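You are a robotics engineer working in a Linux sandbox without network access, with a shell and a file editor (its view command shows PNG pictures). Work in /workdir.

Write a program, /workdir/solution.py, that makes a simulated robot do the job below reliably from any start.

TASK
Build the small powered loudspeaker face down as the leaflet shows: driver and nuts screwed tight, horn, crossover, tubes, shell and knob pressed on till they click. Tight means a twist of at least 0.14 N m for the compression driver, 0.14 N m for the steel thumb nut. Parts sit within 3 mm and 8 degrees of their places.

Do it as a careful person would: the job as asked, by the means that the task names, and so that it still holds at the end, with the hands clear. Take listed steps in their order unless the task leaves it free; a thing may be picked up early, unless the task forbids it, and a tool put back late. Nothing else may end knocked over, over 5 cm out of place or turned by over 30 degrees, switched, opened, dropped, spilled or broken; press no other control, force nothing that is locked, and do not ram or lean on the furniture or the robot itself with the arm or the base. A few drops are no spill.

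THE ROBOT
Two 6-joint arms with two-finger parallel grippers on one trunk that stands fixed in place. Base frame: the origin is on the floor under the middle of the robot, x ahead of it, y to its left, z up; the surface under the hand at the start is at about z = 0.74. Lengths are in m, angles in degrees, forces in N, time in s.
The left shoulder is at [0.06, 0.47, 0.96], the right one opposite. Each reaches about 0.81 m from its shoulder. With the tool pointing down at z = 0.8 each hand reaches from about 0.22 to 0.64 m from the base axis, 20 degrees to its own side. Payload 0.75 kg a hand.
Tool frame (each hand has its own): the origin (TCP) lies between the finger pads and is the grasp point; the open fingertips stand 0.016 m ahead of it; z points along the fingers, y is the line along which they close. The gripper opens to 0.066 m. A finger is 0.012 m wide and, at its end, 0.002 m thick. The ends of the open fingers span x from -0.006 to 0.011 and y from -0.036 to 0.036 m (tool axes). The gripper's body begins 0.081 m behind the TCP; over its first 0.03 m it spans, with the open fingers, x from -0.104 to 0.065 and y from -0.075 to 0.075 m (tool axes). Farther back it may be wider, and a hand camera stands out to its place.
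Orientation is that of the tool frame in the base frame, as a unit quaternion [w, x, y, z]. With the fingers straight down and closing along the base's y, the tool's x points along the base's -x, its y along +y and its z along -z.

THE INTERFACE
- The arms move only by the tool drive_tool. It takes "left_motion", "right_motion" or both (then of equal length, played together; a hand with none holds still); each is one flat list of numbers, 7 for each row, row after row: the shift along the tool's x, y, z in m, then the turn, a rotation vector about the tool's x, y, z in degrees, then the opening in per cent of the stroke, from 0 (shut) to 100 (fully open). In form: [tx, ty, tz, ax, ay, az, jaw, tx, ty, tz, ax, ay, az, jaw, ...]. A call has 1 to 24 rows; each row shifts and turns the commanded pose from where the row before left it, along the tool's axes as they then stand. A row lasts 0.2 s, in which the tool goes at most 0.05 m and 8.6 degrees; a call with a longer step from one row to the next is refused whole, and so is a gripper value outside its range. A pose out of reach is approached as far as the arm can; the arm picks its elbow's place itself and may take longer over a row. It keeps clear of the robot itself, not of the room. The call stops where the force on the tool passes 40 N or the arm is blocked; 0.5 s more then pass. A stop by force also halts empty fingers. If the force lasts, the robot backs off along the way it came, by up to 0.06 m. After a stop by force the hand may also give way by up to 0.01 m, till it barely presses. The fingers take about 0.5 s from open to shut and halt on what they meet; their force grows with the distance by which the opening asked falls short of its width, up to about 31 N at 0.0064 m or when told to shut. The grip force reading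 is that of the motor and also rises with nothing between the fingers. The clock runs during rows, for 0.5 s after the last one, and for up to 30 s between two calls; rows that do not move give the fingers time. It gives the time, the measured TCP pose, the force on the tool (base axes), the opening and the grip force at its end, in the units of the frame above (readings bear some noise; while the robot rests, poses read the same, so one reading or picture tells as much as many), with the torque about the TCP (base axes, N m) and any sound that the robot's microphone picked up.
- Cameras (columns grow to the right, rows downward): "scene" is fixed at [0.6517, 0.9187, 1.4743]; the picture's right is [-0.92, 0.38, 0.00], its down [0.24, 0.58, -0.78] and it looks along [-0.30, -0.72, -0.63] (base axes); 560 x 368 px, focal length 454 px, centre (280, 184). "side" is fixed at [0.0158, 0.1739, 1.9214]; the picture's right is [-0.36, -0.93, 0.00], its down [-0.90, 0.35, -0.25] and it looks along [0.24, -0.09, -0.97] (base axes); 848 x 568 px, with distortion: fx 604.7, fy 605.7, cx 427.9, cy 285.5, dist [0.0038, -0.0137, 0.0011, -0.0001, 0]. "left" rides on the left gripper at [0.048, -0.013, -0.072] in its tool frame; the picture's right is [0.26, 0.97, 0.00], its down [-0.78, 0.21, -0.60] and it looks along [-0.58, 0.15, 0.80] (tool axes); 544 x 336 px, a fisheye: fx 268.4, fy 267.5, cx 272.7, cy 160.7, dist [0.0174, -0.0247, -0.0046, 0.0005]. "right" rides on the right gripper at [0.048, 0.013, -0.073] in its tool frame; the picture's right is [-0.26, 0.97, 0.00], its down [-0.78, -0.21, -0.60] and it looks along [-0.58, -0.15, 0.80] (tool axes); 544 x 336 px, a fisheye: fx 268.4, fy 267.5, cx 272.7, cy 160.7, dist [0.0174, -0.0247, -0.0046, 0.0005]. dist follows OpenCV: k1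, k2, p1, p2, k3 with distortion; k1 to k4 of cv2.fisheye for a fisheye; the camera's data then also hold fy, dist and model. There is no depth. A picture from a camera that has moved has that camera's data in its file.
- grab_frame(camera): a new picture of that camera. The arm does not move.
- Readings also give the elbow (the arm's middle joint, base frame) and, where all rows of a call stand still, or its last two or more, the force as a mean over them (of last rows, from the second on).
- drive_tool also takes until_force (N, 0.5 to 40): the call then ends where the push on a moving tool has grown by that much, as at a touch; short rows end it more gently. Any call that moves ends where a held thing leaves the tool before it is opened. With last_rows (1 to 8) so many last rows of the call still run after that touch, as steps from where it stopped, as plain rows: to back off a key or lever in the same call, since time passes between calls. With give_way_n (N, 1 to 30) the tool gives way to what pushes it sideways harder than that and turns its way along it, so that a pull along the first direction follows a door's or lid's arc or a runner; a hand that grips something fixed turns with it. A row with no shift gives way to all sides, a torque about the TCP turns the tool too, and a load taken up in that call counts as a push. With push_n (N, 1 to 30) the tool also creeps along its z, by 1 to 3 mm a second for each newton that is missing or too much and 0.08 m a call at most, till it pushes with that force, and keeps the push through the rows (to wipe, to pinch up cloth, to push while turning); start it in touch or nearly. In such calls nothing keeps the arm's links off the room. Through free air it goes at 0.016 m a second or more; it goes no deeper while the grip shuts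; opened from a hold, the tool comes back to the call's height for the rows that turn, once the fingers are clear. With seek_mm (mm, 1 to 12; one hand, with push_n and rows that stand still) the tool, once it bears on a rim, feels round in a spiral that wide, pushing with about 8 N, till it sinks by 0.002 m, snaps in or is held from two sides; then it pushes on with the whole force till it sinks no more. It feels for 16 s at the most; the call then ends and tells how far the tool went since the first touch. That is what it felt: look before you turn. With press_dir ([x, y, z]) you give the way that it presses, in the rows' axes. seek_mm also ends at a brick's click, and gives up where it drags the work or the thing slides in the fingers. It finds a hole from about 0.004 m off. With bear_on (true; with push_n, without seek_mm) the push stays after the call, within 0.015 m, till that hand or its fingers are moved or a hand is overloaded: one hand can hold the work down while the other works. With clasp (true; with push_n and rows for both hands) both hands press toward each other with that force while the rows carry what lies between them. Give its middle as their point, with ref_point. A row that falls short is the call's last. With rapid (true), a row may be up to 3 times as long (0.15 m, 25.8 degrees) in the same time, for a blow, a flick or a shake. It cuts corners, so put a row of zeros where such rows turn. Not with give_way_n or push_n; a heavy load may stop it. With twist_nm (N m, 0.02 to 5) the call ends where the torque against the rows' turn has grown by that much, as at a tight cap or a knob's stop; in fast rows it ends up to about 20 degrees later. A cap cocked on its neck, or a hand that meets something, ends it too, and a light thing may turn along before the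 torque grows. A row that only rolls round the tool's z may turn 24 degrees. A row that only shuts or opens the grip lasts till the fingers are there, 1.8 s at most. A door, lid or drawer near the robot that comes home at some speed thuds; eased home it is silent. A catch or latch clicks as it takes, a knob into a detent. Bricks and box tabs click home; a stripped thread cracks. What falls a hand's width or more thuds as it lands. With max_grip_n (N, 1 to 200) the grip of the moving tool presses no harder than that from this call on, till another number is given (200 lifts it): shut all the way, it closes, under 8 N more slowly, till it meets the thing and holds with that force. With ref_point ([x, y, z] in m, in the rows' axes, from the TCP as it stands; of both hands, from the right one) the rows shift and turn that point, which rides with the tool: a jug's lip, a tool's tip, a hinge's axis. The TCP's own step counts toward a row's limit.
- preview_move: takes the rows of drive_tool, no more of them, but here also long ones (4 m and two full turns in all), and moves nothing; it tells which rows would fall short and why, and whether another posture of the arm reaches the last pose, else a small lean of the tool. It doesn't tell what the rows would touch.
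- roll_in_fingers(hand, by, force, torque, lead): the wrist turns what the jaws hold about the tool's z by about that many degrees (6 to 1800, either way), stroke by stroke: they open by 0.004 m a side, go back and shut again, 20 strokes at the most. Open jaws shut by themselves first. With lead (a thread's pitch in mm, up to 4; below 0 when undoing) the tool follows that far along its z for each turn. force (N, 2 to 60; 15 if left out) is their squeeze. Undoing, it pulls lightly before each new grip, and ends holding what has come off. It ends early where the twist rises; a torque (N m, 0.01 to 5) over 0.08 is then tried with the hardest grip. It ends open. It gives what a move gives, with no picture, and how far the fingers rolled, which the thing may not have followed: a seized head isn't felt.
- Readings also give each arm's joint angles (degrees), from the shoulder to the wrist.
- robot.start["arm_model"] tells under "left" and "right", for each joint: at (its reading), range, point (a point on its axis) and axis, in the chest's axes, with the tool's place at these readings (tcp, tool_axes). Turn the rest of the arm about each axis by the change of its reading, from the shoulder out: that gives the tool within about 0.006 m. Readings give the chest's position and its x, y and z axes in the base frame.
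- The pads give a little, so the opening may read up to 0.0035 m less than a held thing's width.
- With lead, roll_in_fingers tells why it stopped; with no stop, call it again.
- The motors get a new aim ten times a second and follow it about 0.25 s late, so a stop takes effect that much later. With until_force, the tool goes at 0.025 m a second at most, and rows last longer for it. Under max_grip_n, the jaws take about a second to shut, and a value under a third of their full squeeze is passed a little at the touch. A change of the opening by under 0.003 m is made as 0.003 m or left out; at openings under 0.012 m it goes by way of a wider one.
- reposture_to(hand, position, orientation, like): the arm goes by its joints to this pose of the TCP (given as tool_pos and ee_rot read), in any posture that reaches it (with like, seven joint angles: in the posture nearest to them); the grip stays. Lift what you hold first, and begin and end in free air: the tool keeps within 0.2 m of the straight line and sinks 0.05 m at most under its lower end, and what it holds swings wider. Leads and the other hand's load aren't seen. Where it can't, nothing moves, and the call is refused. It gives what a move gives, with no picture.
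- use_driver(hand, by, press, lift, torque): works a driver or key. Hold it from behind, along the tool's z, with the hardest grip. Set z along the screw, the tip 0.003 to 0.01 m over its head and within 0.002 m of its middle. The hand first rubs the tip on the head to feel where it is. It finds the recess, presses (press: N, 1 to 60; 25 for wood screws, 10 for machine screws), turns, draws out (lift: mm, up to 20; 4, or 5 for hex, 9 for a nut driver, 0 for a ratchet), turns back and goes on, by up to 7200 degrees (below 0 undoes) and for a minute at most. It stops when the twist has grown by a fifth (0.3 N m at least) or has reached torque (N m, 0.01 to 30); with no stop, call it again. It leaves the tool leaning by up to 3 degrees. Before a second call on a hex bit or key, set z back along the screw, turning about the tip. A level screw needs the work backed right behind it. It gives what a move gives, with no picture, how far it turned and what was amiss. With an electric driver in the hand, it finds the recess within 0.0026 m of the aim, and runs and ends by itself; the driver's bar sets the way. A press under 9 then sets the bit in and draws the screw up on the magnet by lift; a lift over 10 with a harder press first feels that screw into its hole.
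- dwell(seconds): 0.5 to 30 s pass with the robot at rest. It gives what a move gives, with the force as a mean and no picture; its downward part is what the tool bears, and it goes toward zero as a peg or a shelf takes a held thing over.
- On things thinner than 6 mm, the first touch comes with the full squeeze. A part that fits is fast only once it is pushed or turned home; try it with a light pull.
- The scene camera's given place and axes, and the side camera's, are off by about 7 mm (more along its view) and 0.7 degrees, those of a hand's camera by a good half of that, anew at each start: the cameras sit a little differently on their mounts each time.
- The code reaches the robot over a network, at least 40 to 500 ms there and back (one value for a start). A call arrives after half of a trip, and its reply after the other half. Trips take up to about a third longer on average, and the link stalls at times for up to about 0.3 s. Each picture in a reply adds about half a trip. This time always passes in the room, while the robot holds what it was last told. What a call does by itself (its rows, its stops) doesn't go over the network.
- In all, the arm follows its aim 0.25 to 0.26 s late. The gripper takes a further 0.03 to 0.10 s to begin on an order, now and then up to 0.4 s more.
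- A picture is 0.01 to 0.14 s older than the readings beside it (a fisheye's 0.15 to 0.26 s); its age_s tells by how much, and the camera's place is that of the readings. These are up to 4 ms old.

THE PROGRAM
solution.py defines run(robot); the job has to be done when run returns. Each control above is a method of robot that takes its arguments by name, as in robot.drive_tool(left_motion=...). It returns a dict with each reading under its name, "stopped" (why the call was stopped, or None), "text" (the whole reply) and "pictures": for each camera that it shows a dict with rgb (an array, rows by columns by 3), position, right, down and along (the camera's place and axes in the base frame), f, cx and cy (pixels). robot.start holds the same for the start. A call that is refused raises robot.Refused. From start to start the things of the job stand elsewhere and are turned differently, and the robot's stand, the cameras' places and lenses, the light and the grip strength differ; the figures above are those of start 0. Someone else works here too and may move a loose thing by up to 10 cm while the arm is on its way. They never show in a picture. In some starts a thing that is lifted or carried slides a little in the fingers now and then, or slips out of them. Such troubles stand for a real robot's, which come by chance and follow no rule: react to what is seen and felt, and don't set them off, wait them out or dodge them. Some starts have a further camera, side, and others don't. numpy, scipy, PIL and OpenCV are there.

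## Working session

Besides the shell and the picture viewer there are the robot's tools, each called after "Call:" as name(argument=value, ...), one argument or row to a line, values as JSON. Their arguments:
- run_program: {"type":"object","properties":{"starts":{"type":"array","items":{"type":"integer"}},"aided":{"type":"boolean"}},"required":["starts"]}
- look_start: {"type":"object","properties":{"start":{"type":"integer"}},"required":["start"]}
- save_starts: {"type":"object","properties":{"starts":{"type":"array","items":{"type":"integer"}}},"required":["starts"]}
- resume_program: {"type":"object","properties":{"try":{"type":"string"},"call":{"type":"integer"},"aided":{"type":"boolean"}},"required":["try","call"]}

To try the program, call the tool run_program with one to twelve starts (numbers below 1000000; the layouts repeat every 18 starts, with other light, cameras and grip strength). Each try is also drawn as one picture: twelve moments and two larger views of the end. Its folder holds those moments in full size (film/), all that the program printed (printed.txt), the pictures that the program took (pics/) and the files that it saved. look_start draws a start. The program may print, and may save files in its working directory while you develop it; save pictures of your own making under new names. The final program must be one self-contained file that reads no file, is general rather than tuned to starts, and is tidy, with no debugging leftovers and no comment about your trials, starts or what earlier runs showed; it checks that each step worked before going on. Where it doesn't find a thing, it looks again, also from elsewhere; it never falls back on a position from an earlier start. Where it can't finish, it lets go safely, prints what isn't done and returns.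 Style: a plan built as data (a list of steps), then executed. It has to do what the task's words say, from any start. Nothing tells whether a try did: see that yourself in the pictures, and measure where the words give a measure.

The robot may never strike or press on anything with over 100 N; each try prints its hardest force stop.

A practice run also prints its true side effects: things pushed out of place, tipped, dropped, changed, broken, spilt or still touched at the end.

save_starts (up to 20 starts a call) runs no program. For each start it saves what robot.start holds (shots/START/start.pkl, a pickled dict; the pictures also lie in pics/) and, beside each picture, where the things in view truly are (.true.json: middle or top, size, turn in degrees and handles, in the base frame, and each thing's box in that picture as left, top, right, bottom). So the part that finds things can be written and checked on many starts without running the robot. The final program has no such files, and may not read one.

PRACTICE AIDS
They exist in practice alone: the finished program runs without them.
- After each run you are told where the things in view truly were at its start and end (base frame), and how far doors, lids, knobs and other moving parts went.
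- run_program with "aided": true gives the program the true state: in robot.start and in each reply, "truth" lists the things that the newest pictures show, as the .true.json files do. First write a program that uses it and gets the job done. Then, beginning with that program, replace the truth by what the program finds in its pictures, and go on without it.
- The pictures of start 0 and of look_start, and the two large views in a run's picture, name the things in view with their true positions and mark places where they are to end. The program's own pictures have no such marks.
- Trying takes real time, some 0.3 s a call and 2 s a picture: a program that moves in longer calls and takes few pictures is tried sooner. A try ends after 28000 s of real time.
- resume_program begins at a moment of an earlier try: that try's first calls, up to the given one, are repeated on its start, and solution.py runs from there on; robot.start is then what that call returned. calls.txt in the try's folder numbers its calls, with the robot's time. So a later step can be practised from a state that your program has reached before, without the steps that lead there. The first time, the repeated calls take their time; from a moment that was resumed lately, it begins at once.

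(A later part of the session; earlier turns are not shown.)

```bash
cd /workdir && wc -l src/*.py && ls && df -h . | tail -1
```

```text
    84 src/a_geometry.py
   151 src/b_shapes.py
    83 src/c_parts.py
   245 src/d_vision.py
   101 src/e_kinematics.py
    83 src/f_belief.py
   219 src/g_arm.py
   115 src/h_eyes.py
    80 src/i_room.py
   163 src/ia_survey.py
   430 src/j_planner.py
    55 src/k_plan.py
   227 src/l_mover.py
   432 src/m_worker.py
  2468 total
dev
old
pics
runs
shots
solution.py
src
start0
view
/dev/vda        252G   19G   63G  24% /
```

```bash
cd /workdir && cat src/m_worker.py
```

```text
# ---------------------------------------------------------------- moving parts

SWEPT = Shape().box("wood", 0, 0, 300, 220, 0, 5)
AFTER_SLIDING = spread_of((6, 6, 0.2), (0.1, 0.1, 4))


def ghosts_of(steps, baffle):
    return [(SHAPES[step.kind], baffle @ step.nominal()) for step in steps]


class Porter(Scout):
    """Takes things, carries them over the table and slides them."""

    def __init__(self, robot):
        super().__init__(robot)
        self.focus, self.doubted = np.array([0.4, 0, TABLE]), set()

    def check(self, arm, thing):
        """Looks, and gives up if the thing is not where it should be; twice in a row it is not doubted."""
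        shown = self.eyes.look(arm).shows(thing.root())
        if 0 <= shown < POOR_MATCH and thing not in self.doubted:
            self.doubted.add(thing)
            raise Trouble(f"the {thing.kind} is not where it was")

    def reach_for(self, arm, thing, grip_of, opening):
        """Brings the open fingers round a thing, looking on the way."""
        self.focus = thing.pose()[:3, 3]
        arm.aim_jaws(opening)
        self.travel(arm, backed(grip_of(), 0.07))
        self.check(arm, thing)
        self.go(arm, backed(grip_of(), 0.03), stride=0.02)
        self.check(arm, thing)
        self.go(arm, backed(grip_of(), 0.012), grip_of(), stride=0.012)
        arm.settle(grip_of(), 1.5 * MM, 2)
        self.doubted.discard(thing)

    def take(self, leg):
        arm, thing, handling = leg.arm, leg.thing, leg.handling
        thing.anchor = thing.anchor @ leg.twin
        self.reach_for(arm, thing, lambda: thing.pose() @ leg.grip, handling.opening())
        arm.grip(0)
        if abs(arm.opening - handling.width * MM) > 6 * MM:
            raise Trouble(f"the fingers did not close on the {thing.kind}")
        pad = np.array([2.5, 0, handling.depth]) * MM
        anchor = inverse(leg.grip)
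        anchor[:3, 3] += (apply(inverse(arm.pose()) @ thing.pose() @ leg.grip, pad) - pad) * (1, 0, 1)
        thing.put(arm, anchor, spread_of((1, 0.5, 1), (1.2, 1.5, 1.2)), pad)
        arm.hold(thing, handling.mass)

    @staticmethod
    def hover(arm, goal, height):
        return lifted(goal, height) @ inverse(arm.held.local())

    @staticmethod
    def let_go(arm, parent, anchor, spread):
        arm.held.put(parent, anchor, spread)
        arm.hold(None)
        arm.grip(arm.opening + 13 * MM)

    def withdraw(self, arm):
        self.go(arm, arm.kinematics.within(backed(arm.pose(), 0.045)), stride=0.015)
        return self.eyes.look(arm)

    def lay(self, arm, goal):
        self.travel(arm, self.hover(arm, goal, 0.03))
        self.eyes.look(arm)
        self.go(arm, self.hover(arm, goal, 4 * MM), stride=0.012)
        arm.press(2)
        self.let_go(arm, None, pose((*arm.held.pose()[:2, 3], goal[2, 3]), goal[:3, :3]), ON_TABLE)
        self.withdraw(arm)

    def carry(self, leg):
        self.take(leg)
        self.rise(leg.arm, 0.03)
        self.eyes.look(leg.arm)
        if not leg.last:
            self.lay(leg.arm, leg.goal)

    def drag(self, leg):
        self.take(leg)
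        self.go(leg.arm, leg.goal @ leg.grip, stride=0.008)
        self.let_go(leg.arm, None, pose((*leg.thing.pose()[:2, 3], leg.goal[2, 3]), leg.goal[:3, :3]), AFTER_SLIDING)
        self.focus = leg.goal[:3, 3]
        if self.withdraw(leg.arm).shows(leg.thing) < GOOD_MATCH:
            self.take_stock(self.focus)

    def put_aside(self, thing, step, baffle, ghosts):
        leg = self.planner.route(thing, baffle @ step.nominal(), step.rise * MM, ghosts)
        if leg:
            self.carry(leg)
        return bool(leg)

    def clear_way(self, steps, cramped):
        """Chooses where the baffle is to go and puts aside what is in its way; gives the shift to that place."""
        baffle, stuck = self.part("baffle"), [cramped]
        while True:
            goal, in_way = self.planner.station(baffle, steps, stuck, cramped)
            shift = np.r_[(goal - baffle.pose())[:2, 3], wrap(yaw_of(goal) - yaw_of(baffle.pose()))]
            swept = [(SWEPT, place) for place in slid(baffle.pose(), np.outer(np.linspace(0, 1, 5), shift))]
            uses = {thing: step for step, (thing, _) in self.planner.share_out(steps, goal).items()}
            for thing in sorted(in_way, key=lambda t: -t.shape.size):
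                step = uses.get(thing)
                earlier = steps[:steps.index(step)] if step else []
                if not step or not self.put_aside(thing, step, goal, swept + ghosts_of(earlier, goal)):
                    stuck.append(thing)
                    break
            else:
                return shift

    def restation(self, steps, cramped=None):
        """Slides the baffle, in stages if need be, to where the arms can do all that is left."""
        for _ in range(3):
            shift = self.clear_way(steps, cramped)
            if norm(shift[:2]) < 0.005 and abs(shift[2]) < 5:
                return
            for share in (1, 0.7, 0.4):
                leg = self.planner.tow(self.baffle, slid(self.baffle.pose(), share * shift[None])[0])
                if leg:
                    break
            else:
                raise Trouble("the baffle is out of reach")
            self.drag(leg)
            if share == 1:
                return

    def make_ready(self, steps):
        """Moves those later parts that could not be brought any more once this step is done."""
        baffle = self.baffle.pose()
        ghosts, later = ghosts_of(steps[:1], baffle), [step for step in steps[1:] if HANDLING[step.kind].mass < 0.1]
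        for step, (thing, cost) in self.planner.share_out(later, baffle, ghosts).items():
            if cost > 10:
                self.put_aside(thing, step, baffle, ghosts)

    def unblock(self, thing, steps):
        """Makes a way for a part that cannot be brought as things stand."""
        step, baffle = steps[0], self.baffle.pose()
        site = (baffle @ step.nominal())[None]
        if all(np.isinf(self.planner.holds(arm, thing.handling, site, step.rise * MM)).all() for arm in self.arms):
            return self.restation(steps)
        takes = self.planner.takes(thing, thing.handling, self.room.relief(thing))
        if any(cost.min() < 8 for cost, _ in takes.values()):
            return self.restation(steps, thing)
        leg = self.planner.slide(thing)
        if leg:
            return self.drag(leg)
        others = [(norm((other.pose() - thing.pose())[:2, 3]) - other.shape.size / 2, later, other)
                  for later, (other, _) in self.planner.share_out(steps, baffle).items() if other is not thing]
        around = [(SWEPT, flat_pose(*thing.pose()[:2, 3], TABLE))]
        for distance, later, other in sorted(others, key=lambda entry: entry[0]):
            if distance < 0.08 and self.put_aside(other, later, baffle, around):
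                return None
        if gap_to(self.baffle, baffle[None], apply(thing.pose(), outline_of(thing)))[0] > 0.06:
            raise Trouble(f"there is no way to bring the {thing.kind}")
        return self.restation(steps, thing)


# ---------------------------------------------------------------- joining parts

SEATED = spread_of(0.4, 0.4)
PUSHES = (8, 5, 4, 4, 4, 3, 3)
TRIES, PROOFS = 8, 3


@dataclass
class Progress:
    """How far a part has been screwed: degrees turned, short strokes yet to make, and how many of them met a stop."""
    turned: float = 0.0
    careful: int = 0
    proofs: int = 0


def misfit(thing, goal):
    """How far the underside of a part is from a goal, sideways and upward."""
    points = np.zeros((1, 3)) if thing.handling.turns == ROUND else outline_of(thing) * 0.7
    away = apply(thing.pose(), points) - apply(goal, points)
    return np.linalg.norm(away[:, :2], axis=1).max(), away[:, 2].mean()


class Fitter(Porter):
    """Carries out the steps of the plan."""

    def __init__(self, robot):
        super().__init__(robot)
        self.placed, self.sites, self.progress, self.done, self.clicks_before = {}, {}, {}, [], 0

    def clicks(self):
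        return sum(arm.clicks for arm in self.arms)

    def align(self, arm, base, site, rise):
        """Brings the held part just over its site."""
        if norm((arm.held.pose() - base.pose() @ site)[:2, 3]) > 0.015:
            self.travel(arm, self.hover(arm, base.pose() @ site, rise + 0.03))
            self.check(arm, base)
        for attempt in range(4):
            self.go(arm, self.hover(arm, base.pose() @ site, rise + 0.012), stride=0.012)
            self.check(arm, arm.held)
            self.go(arm, self.hover(arm, base.pose() @ site, rise + 0.002), stride=0.005)
            self.eyes.look(arm)
            log('  aligned?', rel(base.pose() @ site, arm.held.pose()))
            if misfit(arm.held, base.pose() @ site)[0] < (1.1 + 0.3 * attempt) * MM:
                break

    def push(self, arm):
        """Bears down harder and harder till there is a click or the fingers slide."""
        clicks, height = self.clicks(), None
        for force in PUSHES:
            reply = arm.bear_down(force)
            height = height or arm.pose()[2, 3]
            log('  pushed', arm.pushing, round(1e3 * (arm.pose()[2, 3] - height), 1))
            if self.clicks() > clicks or reply["stopped"] or arm.pose()[2, 3] < height - 4.5 * MM:
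                break
        arm.ease()

    def seat(self, arm, step, site):
        """Lowers the held part on to its site and lets go of it there."""
        base, thing, stays = self.part(step.base), arm.held, step.thread.length * MM if step.thread else 0
        for _ in range(6):
            self.align(arm, base, site, step.rise * MM)
            self.go(arm, self.hover(arm, base.pose() @ site, max((step.rise - 8) * MM, stays)), stride=0.003)
            arm.bear_down(2)
            self.baffle.may_slide(1.5, 0.7)
            thing.loosen(0.7, 3)
            self.eyes.look(arm)
            arm.ease()
            log('  entered?', rel(base.pose() @ site, thing.pose()))
            sideways, height = misfit(thing, base.pose() @ site)
            if height < (step.rise - 3) * MM and sideways < 4.5 * MM:
                break
            self.rise(arm, 0.012, 0.004)
            self.baffle.may_slide(1.5, 0.7)
            self.eyes.look(arm)
        else:
            raise Trouble(f"the {step.kind} does not go in")
        self.go(arm, self.hover(arm, base.pose() @ site, stays), stride=0.003)
        if step.click and step.click.in_grip:
            self.push(arm)
        else:
            arm.bear_down(3)
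            arm.ease()
        self.baffle.may_slide(1.5, 0.7)
        self.placed[step], self.sites[step], self.progress[step] = thing, site, Progress()
        self.let_go(arm, base, lifted(site, stays), spread_of((1, 1, 2), (1.5, 1.5, 1)))
        self.withdraw(arm)

    def bring(self, steps):
        step = steps[0]
        if step.kind == "shell":
            self.make_ready(steps)
        alike = [later for later in steps if later.kind == step.kind]
        share = self.planner.share_out(alike, self.part("baffle").pose())
        if step not in share:
            raise Trouble(f"a {step.kind} is missing")
        thing = share[step][0]
        for _ in range(6):
            base = self.part(step.base).pose()
            if thing not in self.things:
                raise Trouble(f"the {step.kind} is not to be seen")
            leg = self.planner.route(thing, base @ step.local(), step.rise * MM)
            if not leg:
                self.unblock(thing, steps)
                continue
            self.carry(leg)
            if leg.last:
                self.focus = leg.goal[:3, 3]
                return self.seat(leg.arm, step, inverse(base) @ leg.goal)
        raise Trouble(f"the {step.kind} does not get to its site")

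    def inspect(self, step, lowest, highest):
        """Makes sure that a part is on its site, within these heights; if it is not, it counts as loose again."""
        thing = self.placed[step]
        self.focus = thing.pose()[:3, 3]
        pictures = [arm.picture for arm in self.arms if arm.picture.fresh]
        for _ in range(3):
            shown = max((picture.shows(thing, alone=True) for picture in pictures), default=-1)
            sideways, height = misfit(thing, thing.parent.pose() @ self.sites[step])
            log('  inspect', round(shown, 2), rel(thing.parent.pose() @ self.sites[step], thing.pose()))
            if shown > 0.4 and sideways < 3 * MM and lowest * MM < height < highest * MM:
                return
            thing.loosen(2, 2)
            pictures += self.view(self.focus, 0.18, unlike=pictures)
        self.take_back(step)
        raise Trouble(f"the {step.kind} is not on its site")

    def take_back(self, step):
        thing = self.placed.pop(step)
        thing.put(None, thing.pose(), spread_of(2, 3))

    def press_on(self, step):
        """Presses a part that stands on its site with the fingertips till it clicks."""
        thing, clicks = self.placed[step], self.clicks()
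        for point in step.click.points:
            point = apply(thing.pose(), np.array(point) * MM)
            tool, cost, arm = min(((*self.planner.poke(arm, point, step.click.rim * MM), arm) for arm in self.arms),
                                  key=lambda option: option[1])
            if np.isfinite(cost) and self.clicks() == clicks:
                tool = inverse(thing.pose()) @ tool
                arm.aim_jaws(0)
                self.travel(arm, lifted(thing.pose() @ tool, 0.03))
                self.eyes.look(arm)
                self.go(arm, lifted(thing.pose() @ tool, 8 * MM), stride=0.01)
                self.go(arm, thing.pose() @ tool, stride=0.004)
                self.push(arm)
                self.baffle.may_slide(1.5, 0.7)
                self.rise(arm, 0.04)
                arm.grip(STROKE)
                self.eyes.look(arm)

    def regrip(self, arm, thing, grip_of, force):
        """Shuts the fingers on an upright round part again; if it has got away, they come from above."""
        self.baffle.may_slide(1, 0.5)
        self.eyes.look(arm)
        if norm((arm.pose() - grip_of())[:2, 3]) > 4.5 * MM:
            self.rise(arm, 0.03, 0.008)
            self.reach_for(arm, thing, grip_of, arm.opening)
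        arm.settle(grip_of(), 1.2 * MM, 3)
        arm.grip(0, force)
        if abs(arm.opening - thing.handling.width * MM) > 5 * MM:
            raise Trouble(f"the fingers did not close on the {thing.kind}")

    def screw(self, step):
        """Turns a part down in quick strokes with a light grip, then tight in short ones with the full grip."""
        thing, thread, progress = self.placed[step], step.thread, self.progress[step]
        arm, yaw, span = self.planner.stroke(thing)
        if span < 50:
            self.restation(PLAN[PLAN.index(step):])
            raise Trouble(f"the hand has no room to turn the {thing.kind}")
        opening = thing.handling.opening(TURNING_SPARE)
        self.reach_for(arm, thing, lambda: upright_grip(thing, yaw), opening)
        while True:
            if progress.turned > 360 * thread.turns + 900:
                self.progress[step] = Progress()
                raise Trouble(f"the {thing.kind} does not get tight")
            if progress.careful:
                self.regrip(arm, thing, lambda: upright_grip(thing, yaw) @ pose((-2.5 * MM, 0, 0)), 200)
                reply, rolled = arm.roll(24, 2, twist_nm=1.5 * thread.twist)
                tight = "torque" in (reply["stopped"] or "") or reply[arm.hand + "_moment"][2] > 1.35 * thread.twist
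                progress.proofs += tight
                progress.careful = 4 if tight else progress.careful - 1
            else:
                self.regrip(arm, thing, lambda: upright_grip(thing, yaw), 17)
                reply, rolled = arm.roll(span, 16, twist_nm=0.09)
                seated = reply["stopped"] or progress.turned + rolled > 360 * thread.turns + 250
                progress.careful, progress.proofs = 4 * bool(seated), 0
            progress.turned += rolled
            sunk = min(rolled / 360 / thread.turns * thread.length * MM, thing.local()[2, 3] - step.site[2] * MM)
            thing.anchor = lifted(thing.anchor, -sunk)
            thing.loosen((0, 0, 0.5), 0)
            log('  rolled', round(rolled), progress, rel(self.sites[step], thing.local()))
            arm.grip(opening)
            if progress.proofs == PROOFS:
                return self.withdraw(arm)
            arm.roll(-rolled, 23, rest=2)

    def fit(self, steps):
        """Does the first of the steps, or what is left of it."""
        step = steps[0]
        if step not in self.placed:
            self.clicks_before = self.clicks()
            self.bring(steps)
        thing = self.placed[step]
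        if step.thread and self.progress[step].proofs < PROOFS:
            if self.progress[step].turned < 360:
                self.inspect(step, -2, step.thread.length + 3)
            self.screw(step)
        if step.click and self.clicks() == self.clicks_before:
            self.inspect(step, -2, 4)
            self.press_on(step)
            if self.clicks() == self.clicks_before:
                self.take_back(step)
                if thing.handling.length:
                    thing.anchor = thing.anchor @ thing.handling.ends[1]
                    thing.handling = replace(thing.handling, keyed=True)
                raise Trouble(f"the {step.kind} does not click")
        if not step.click and not step.thread:
            self.inspect(step, -2, 2)
        thing.put(thing.parent, self.sites[step], SEATED)
        self.done.append(step)

    def release(self):
        """Gets both hands empty and up in the air."""
        for arm in self.arms:
            arm.ease()
            if arm.has_lost():
                thing = arm.held
                self.focus = np.r_[thing.pose()[:2, 3], TABLE]
                thing.put(None, thing.pose(), ON_TABLE)
                arm.hold(None)
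                self.strike_off(thing)
            elif arm.held and not arm.load:
                self.let_go(arm, None, arm.held.pose(), AFTER_SLIDING)
            elif arm.held:
                self.rise(arm, 0.03)
                self.eyes.look(arm)
                self.lay(arm, self.planner.set_down(arm))
                self.focus = np.r_[arm.pose()[:2, 3], TABLE]
            if arm.pose()[2, 3] < 0.92:
                if arm.jaw == 0:
                    arm.grip(arm.opening + 13 * MM)
                self.go(arm, arm.kinematics.within(backed(arm.pose(), 0.03)), stride=0.015)
                self.rise(arm, max(0.92 - arm.pose()[2, 3], 0.01), 0.03)

    def persist(self, action, steps):
        """Tries an action till it works, taking stock after each failure."""
        for attempt in range(TRIES):
            try:
                if attempt:
                    self.release()
                    self.take_stock(self.focus)
                return action(steps)
            except (Trouble, self.eyes.robot.Refused, np.linalg.LinAlgError) as trouble:
                print(f"{steps[0].name}: {trouble}")
                log('TROUBLE', steps[0].name, trouble)
        raise Trouble(f"the {steps[0].name} could not be fitted")


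def run(robot):
    fitter = Fitter(robot)
    try:
        fitter.take_over()
        fitter.persist(fitter.restation, PLAN)
        for index in range(len(PLAN)):
            fitter.persist(fitter.fit, PLAN[index:])
    except Exception as trouble:
        print(f"Giving up: {trouble}")
    try:
        fitter.release()
        for arm in fitter.arms:
            fitter.park(arm)
    except Exception as trouble:
        print(f"The hands could not be cleared: {trouble}")
    left = [step.name for step in PLAN if step not in fitter.done]
    print("Not done: " + ", ".join(left) if left else "The loudspeaker is built.")
```

```bash
cd /workdir && cat src/l_mover.py
```

```text
# ---------------------------------------------------------------- getting about

ON_TABLE = spread_of((2, 2, 0.2), (0.1, 0.1, 2))
JUST_FOUND = spread_of((3, 3, 0.2), (0.1, 0.1, 3))
CONVINCING, FURTHEST, SMALL = 1.1, 0.78, 0.07
FLOORS = (0, 0.02, 0.093, 0.115)
SURVEY = ((0.55, 0.05), (0.3, 0.03), (0.3, 0.28), (0.36, 0.52), (0.58, 0.55), (0.58, 0.3))


class Mover:
    """Moves the hands through the room, one at a time, and looks with them."""

    def __init__(self, robot):
        self.belief, self.things = Belief(), []
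        self.arms = [Arm(robot, self.belief, hand) for hand in ("left", "right")]
        self.eyes, self.room = Eyes(robot, self.belief, self.things), Room(self.things)
        self.planner = Planner(self.arms, self.room)

    def go(self, arm, *tools, stride=0.04):
        reply = arm.move(*tools, stride=stride, rest=2)
        if arm.has_lost():
            raise Trouble(f"the {arm.held.kind} slipped out of the fingers")
        if reply["stopped"]:
            raise Trouble(f"the arm was stopped: {reply['stopped']}")
        if arm.is_wound():
            arm.unwind(self.home(arm))
            raise Trouble("the forearm rolled over")

    def rise(self, arm, height, stride=0.015):
        self.go(arm, arm.kinematics.within(lifted(arm.pose(), height)), stride=stride)

    def fly(self, arm, tool):
        """Goes up, over and down to a pose, as low as the things on the way allow."""
        cloud, relief = hand_cloud(arm, max(arm.opening, arm.jaw / 100 * STROKE)), self.room.relief(arm.held)
        if arm.held:
            cloud = np.vstack([cloud, apply(arm.held.local(), arm.held.shape.skin(10 * MM))])
        ends = arm.pose(), tool
        for height in min(end[2, 3] for end in ends) + np.arange(0, 0.36, 0.015):
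            above = [arm.kinematics.within(lifted(end, max(height - end[2, 3], 0))) for end in ends]
            start = arm.joints_for(above[0])
            way = [arm.pose(q=q) for q in (start, *arm.path_to(above[1], start, 0.02))]
            if relief.clearance(way, cloud, 20 * MM).min() > 18 * MM:
                corners = [corner for corner, end in zip(above, ends) if corner[2, 3] > end[2, 3] + 2 * MM]
                return self.go(arm, *corners, tool)
        raise Trouble("there is no free way for the hand")

    @staticmethod
    def home(arm):
        return pose(arm.kinematics.shoulder + (0.27, -0.03 * arm.side, 0.08), DOWN)

    def park(self, arm):
        if arm.miss(self.home(arm))[0] > 0.06:
            self.fly(arm, self.home(arm))

    def travel(self, arm, tool):
        for other in self.arms:
            if other is not arm:
                self.park(other)
        self.fly(arm, tool)

    def view(self, point, distance, arms=None, unlike=()):
        """Looks at a point with the arm that is best placed for it, otherwise than in some earlier pictures."""
        lines = [unit(point - picture.pose[:3, 3]) for picture in unlike]
        options = [(*self.planner.viewpoint(arm, point, distance, lines), arm) for arm in arms or self.arms]
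        tool, cost, arm = min(options, key=lambda option: option[1])
        if not np.isfinite(cost):
            return []
        arm.aim_jaws(STROKE)
        self.travel(arm, tool)
        return [self.eyes.look(arm)]

    def view_round(self, point, distances, arms=None):
        pictures = []
        for distance in distances:
            pictures += self.view(point, distance, arms, pictures)
        return pictures

    def scan(self, distance, shift=0.0):
        return [picture for arm in self.arms for x, y in SURVEY
                for picture in self.view(np.array([x + shift, arm.side * (y + shift), TABLE]), distance, [arm])]


# ---------------------------------------------------------------- keeping track

def rests_of(thing, fallen):
    """The ways in which a thing may rest, each with its distinct yaws."""
    handling = thing.handling
    rests = [(np.eye(4), [0] if handling.turns == ROUND else range(0, 360 // handling.turns, 5))]
    if handling.length or handling.turns == ROUND and fallen:
        rests.append((resting(thing.shape, 90), range(0, 180 if handling.length else 360, 12)))
    if handling.turns == ROUND and fallen and not handling.length:
        rests.append((resting(thing.shape, 180), [0]))
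    return rests


def is_as_before(thing, place):
    """Whether a place is turned about as the thing was when last seen, if it has been."""
    change = thing.pose()[:3, :3].T @ place[:3, :3]
    return thing.pose()[2, 3] > 0.5 and change[2, 2] > 0.7 and (thing.handling.turns > 1 or change[0, 0] > 0.5)


class Scout(Mover):
    """Finds the parts, and finds them again when they are not where they were."""

    def __init__(self, robot):
        super().__init__(robot)
        self.missing = [Thing(self.belief, kind, HANDLING[kind]) for kind in ("baffle", *(step.kind for step in PLAN))]
        self.baffle, self.start = self.missing[0], robot.start

    def part(self, kind):
        for thing in self.things:
            if thing.kind == kind:
                return thing
        raise Trouble(f"the {kind} is not to be seen")

    def strike_off(self, root):
        for thing in [thing for thing in self.things if thing.root() is root]:
            self.things.remove(thing)
            self.missing.append(thing)

    def enter(self, root, place, spread):
        root.put(None, place, spread)
        root.handling = HANDLING[root.kind]
        for thing in [thing for thing in self.missing if thing.root() is root]:
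            self.missing.remove(thing)
            self.things.append(thing)
        log('found', root.kind, fmt(place))

    def find_baffle(self, pictures):
        """Finds the baffle in single pictures, which needs no good knowledge of the arms."""
        bodies, rest = [(self.baffle.shape, np.eye(4))], (np.eye(4), range(0, 360, 9))
        guesses = [(*guess, picture) for picture in pictures
                   for guess in Survey([picture], []).guesses(bodies, rest)[:1]]
        guesses.sort(key=lambda guess: -guess[0])
        before = self.belief.state()
        for _, place, first in guesses[:4]:
            self.enter(self.baffle, place, spread_of((30, 30, 0.2), (0.1, 0.1, 6)))
            best = sorted((guess[2] for guess in guesses), key=lambda picture: picture is not first)
            self.eyes.review(best)
            if all(any(p.arm is arm and p.shows(self.baffle) > GOOD_MATCH for p in best) for arm in self.arms):
                self.eyes.review([picture for picture in pictures if picture not in best])
                return
            self.strike_off(self.baffle)
            self.belief.restore(before)

    def candidates(self, survey, root, fallen, count):
        """Poses in which the survey shows a missing thing, the most convincing first."""
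        bodies = [(t.shape, inverse(root.pose()) @ t.pose()) for t in self.missing if t.root() is root]
        heights, guesses = Relief([(thing.shape, thing.pose()) for thing in self.things]).heights, []
        floors = cv2.morphologyEx(heights, cv2.MORPH_CLOSE, disc(0.012))[cells_of(PLOTS)] - TABLE
        area = self.room.open_top()[cells_of(PLOTS)] if fallen and root.shape.size < SMALL else PLOTS[..., 0] < FURTHEST
        for floor in FLOORS if fallen and root.shape.size < 0.3 else (0,):
            allowed = (np.abs(floors - floor) < (0.008 if root.shape.size < 0.1 else 0.03)) & area
            for rest in rests_of(root, fallen) if allowed.sum() > 50 else ():
                guesses += survey.guesses(bodies, rest, floor, allowed)
        guesses.sort(key=lambda guess: -guess[0])
        results = []
        for _, place in [guess for guess in guesses[:count + 3] if guess[0] > 0.75 * guesses[0][0]]:
            support, place = survey.confirm(bodies, place)
            for yaw in (0, 180)[:1 + (root.handling.turns == 1)] if support > 0.25 else ():
                support, twin = survey.confirm(bodies, place @ flat_pose(0, 0, 0, yaw))
                results.append((support + survey.score(bodies, twin) + 0.12 * is_as_before(root, twin), twin))
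                log('  candidate', root.kind, round(results[-1][0] - support, 2), round(support, 2), fmt(twin))
        return [place for merit, place in sorted(results, key=lambda result: -result[0]) if merit > CONVINCING]

    def find_missing(self, pictures, fallen=False, least=0.0):
        """Looks in some pictures for the missing things that have at least some size."""
        roots = sorted((t for t in self.missing if not t.parent and t.shape.size > least), key=lambda t: -t.shape.size)
        survey = Survey(pictures, self.things) if roots else None
        for kind in dict.fromkeys(root.kind for root in roots):
            wanted, taken = [root for root in roots if root.kind == kind], []
            for place in self.candidates(survey, wanted[0], fallen, len(wanted)):
                corners = apply(place, SHAPES[kind].corners)
                if wanted and all(norm(corners.mean(0) - other) > 0.02 for other in taken):
                    taken.append(corners.mean(0))
                    on_table = corners[:, 2].min() < TABLE + 0.01
                    self.enter(wanted.pop(), place, JUST_FOUND if on_table else spread_of(3, 6))

    def weed(self, pictures):
        """Strikes off the things that the pictures should show and do not."""
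        for root in [thing for thing in self.things if not thing.parent]:
            shown = sorted(picture.shows(root) for picture in pictures if picture.shows(root) >= 0)
            if shown and np.mean(shown[-2:]) < 0.42 and shown[-1] < GOOD_MATCH:
                log('struck off', root.kind, shown)
                self.strike_off(root)

    def take_over(self):
        """Finds the table, the parts and the errors of the arms."""
        pictures = [self.eyes.snap(arm, self.start) for arm in self.arms]
        for picture in pictures:
            self.eyes.find_seat(picture.arm, picture)
        self.eyes.review(pictures)
        for attempt, (distance, shift) in enumerate(((0.39, 0), (0.29, 0.02), (0.37, 0.05), (0.33, -0.04))):
            latest = self.scan(distance, shift)
            self.weed(latest)
            pictures += latest
            if self.baffle in self.missing:
                self.find_baffle(pictures)
            if self.baffle in self.things and self.missing:
                self.find_missing(pictures, least=SMALL)
                self.belief.relax()
                self.eyes.review(pictures)
                self.find_missing(pictures, attempt > 1)
            if self.baffle in self.things:
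                Survey(pictures, self.things).chart(self.room)
            if attempt and not self.missing:
                break
        for arm in self.arms:
            self.view_round(self.part("baffle").pose()[:3, 3] + (-0.05, 0.1 * arm.side, 0), (0.24, 0.2), [arm])

    def take_stock(self, point):
        """Looks round a point, and further off if that does not show all that has moved or is missing."""
        pictures = self.view_round(point, (0.28, 0.24, 0.22))
        for distance, shift in ((0, 0), (0.33, 0), (0.27, 0.04)):
            if distance:
                pictures += self.scan(distance, shift)
            self.weed(pictures)
            if self.missing:
                known = list(self.things)
                self.find_missing(pictures, True)
                for thing in [thing for thing in self.things if thing not in known and not thing.parent]:
                    for picture in pictures:
                        picture.seen = {t: edges for t, edges in picture.seen.items() if t.root() is not thing}
                    pictures += self.view_round(thing.pose()[:3, 3], (0.22, 0.2))
                self.weed(pictures)
            if not self.missing:
                return
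```

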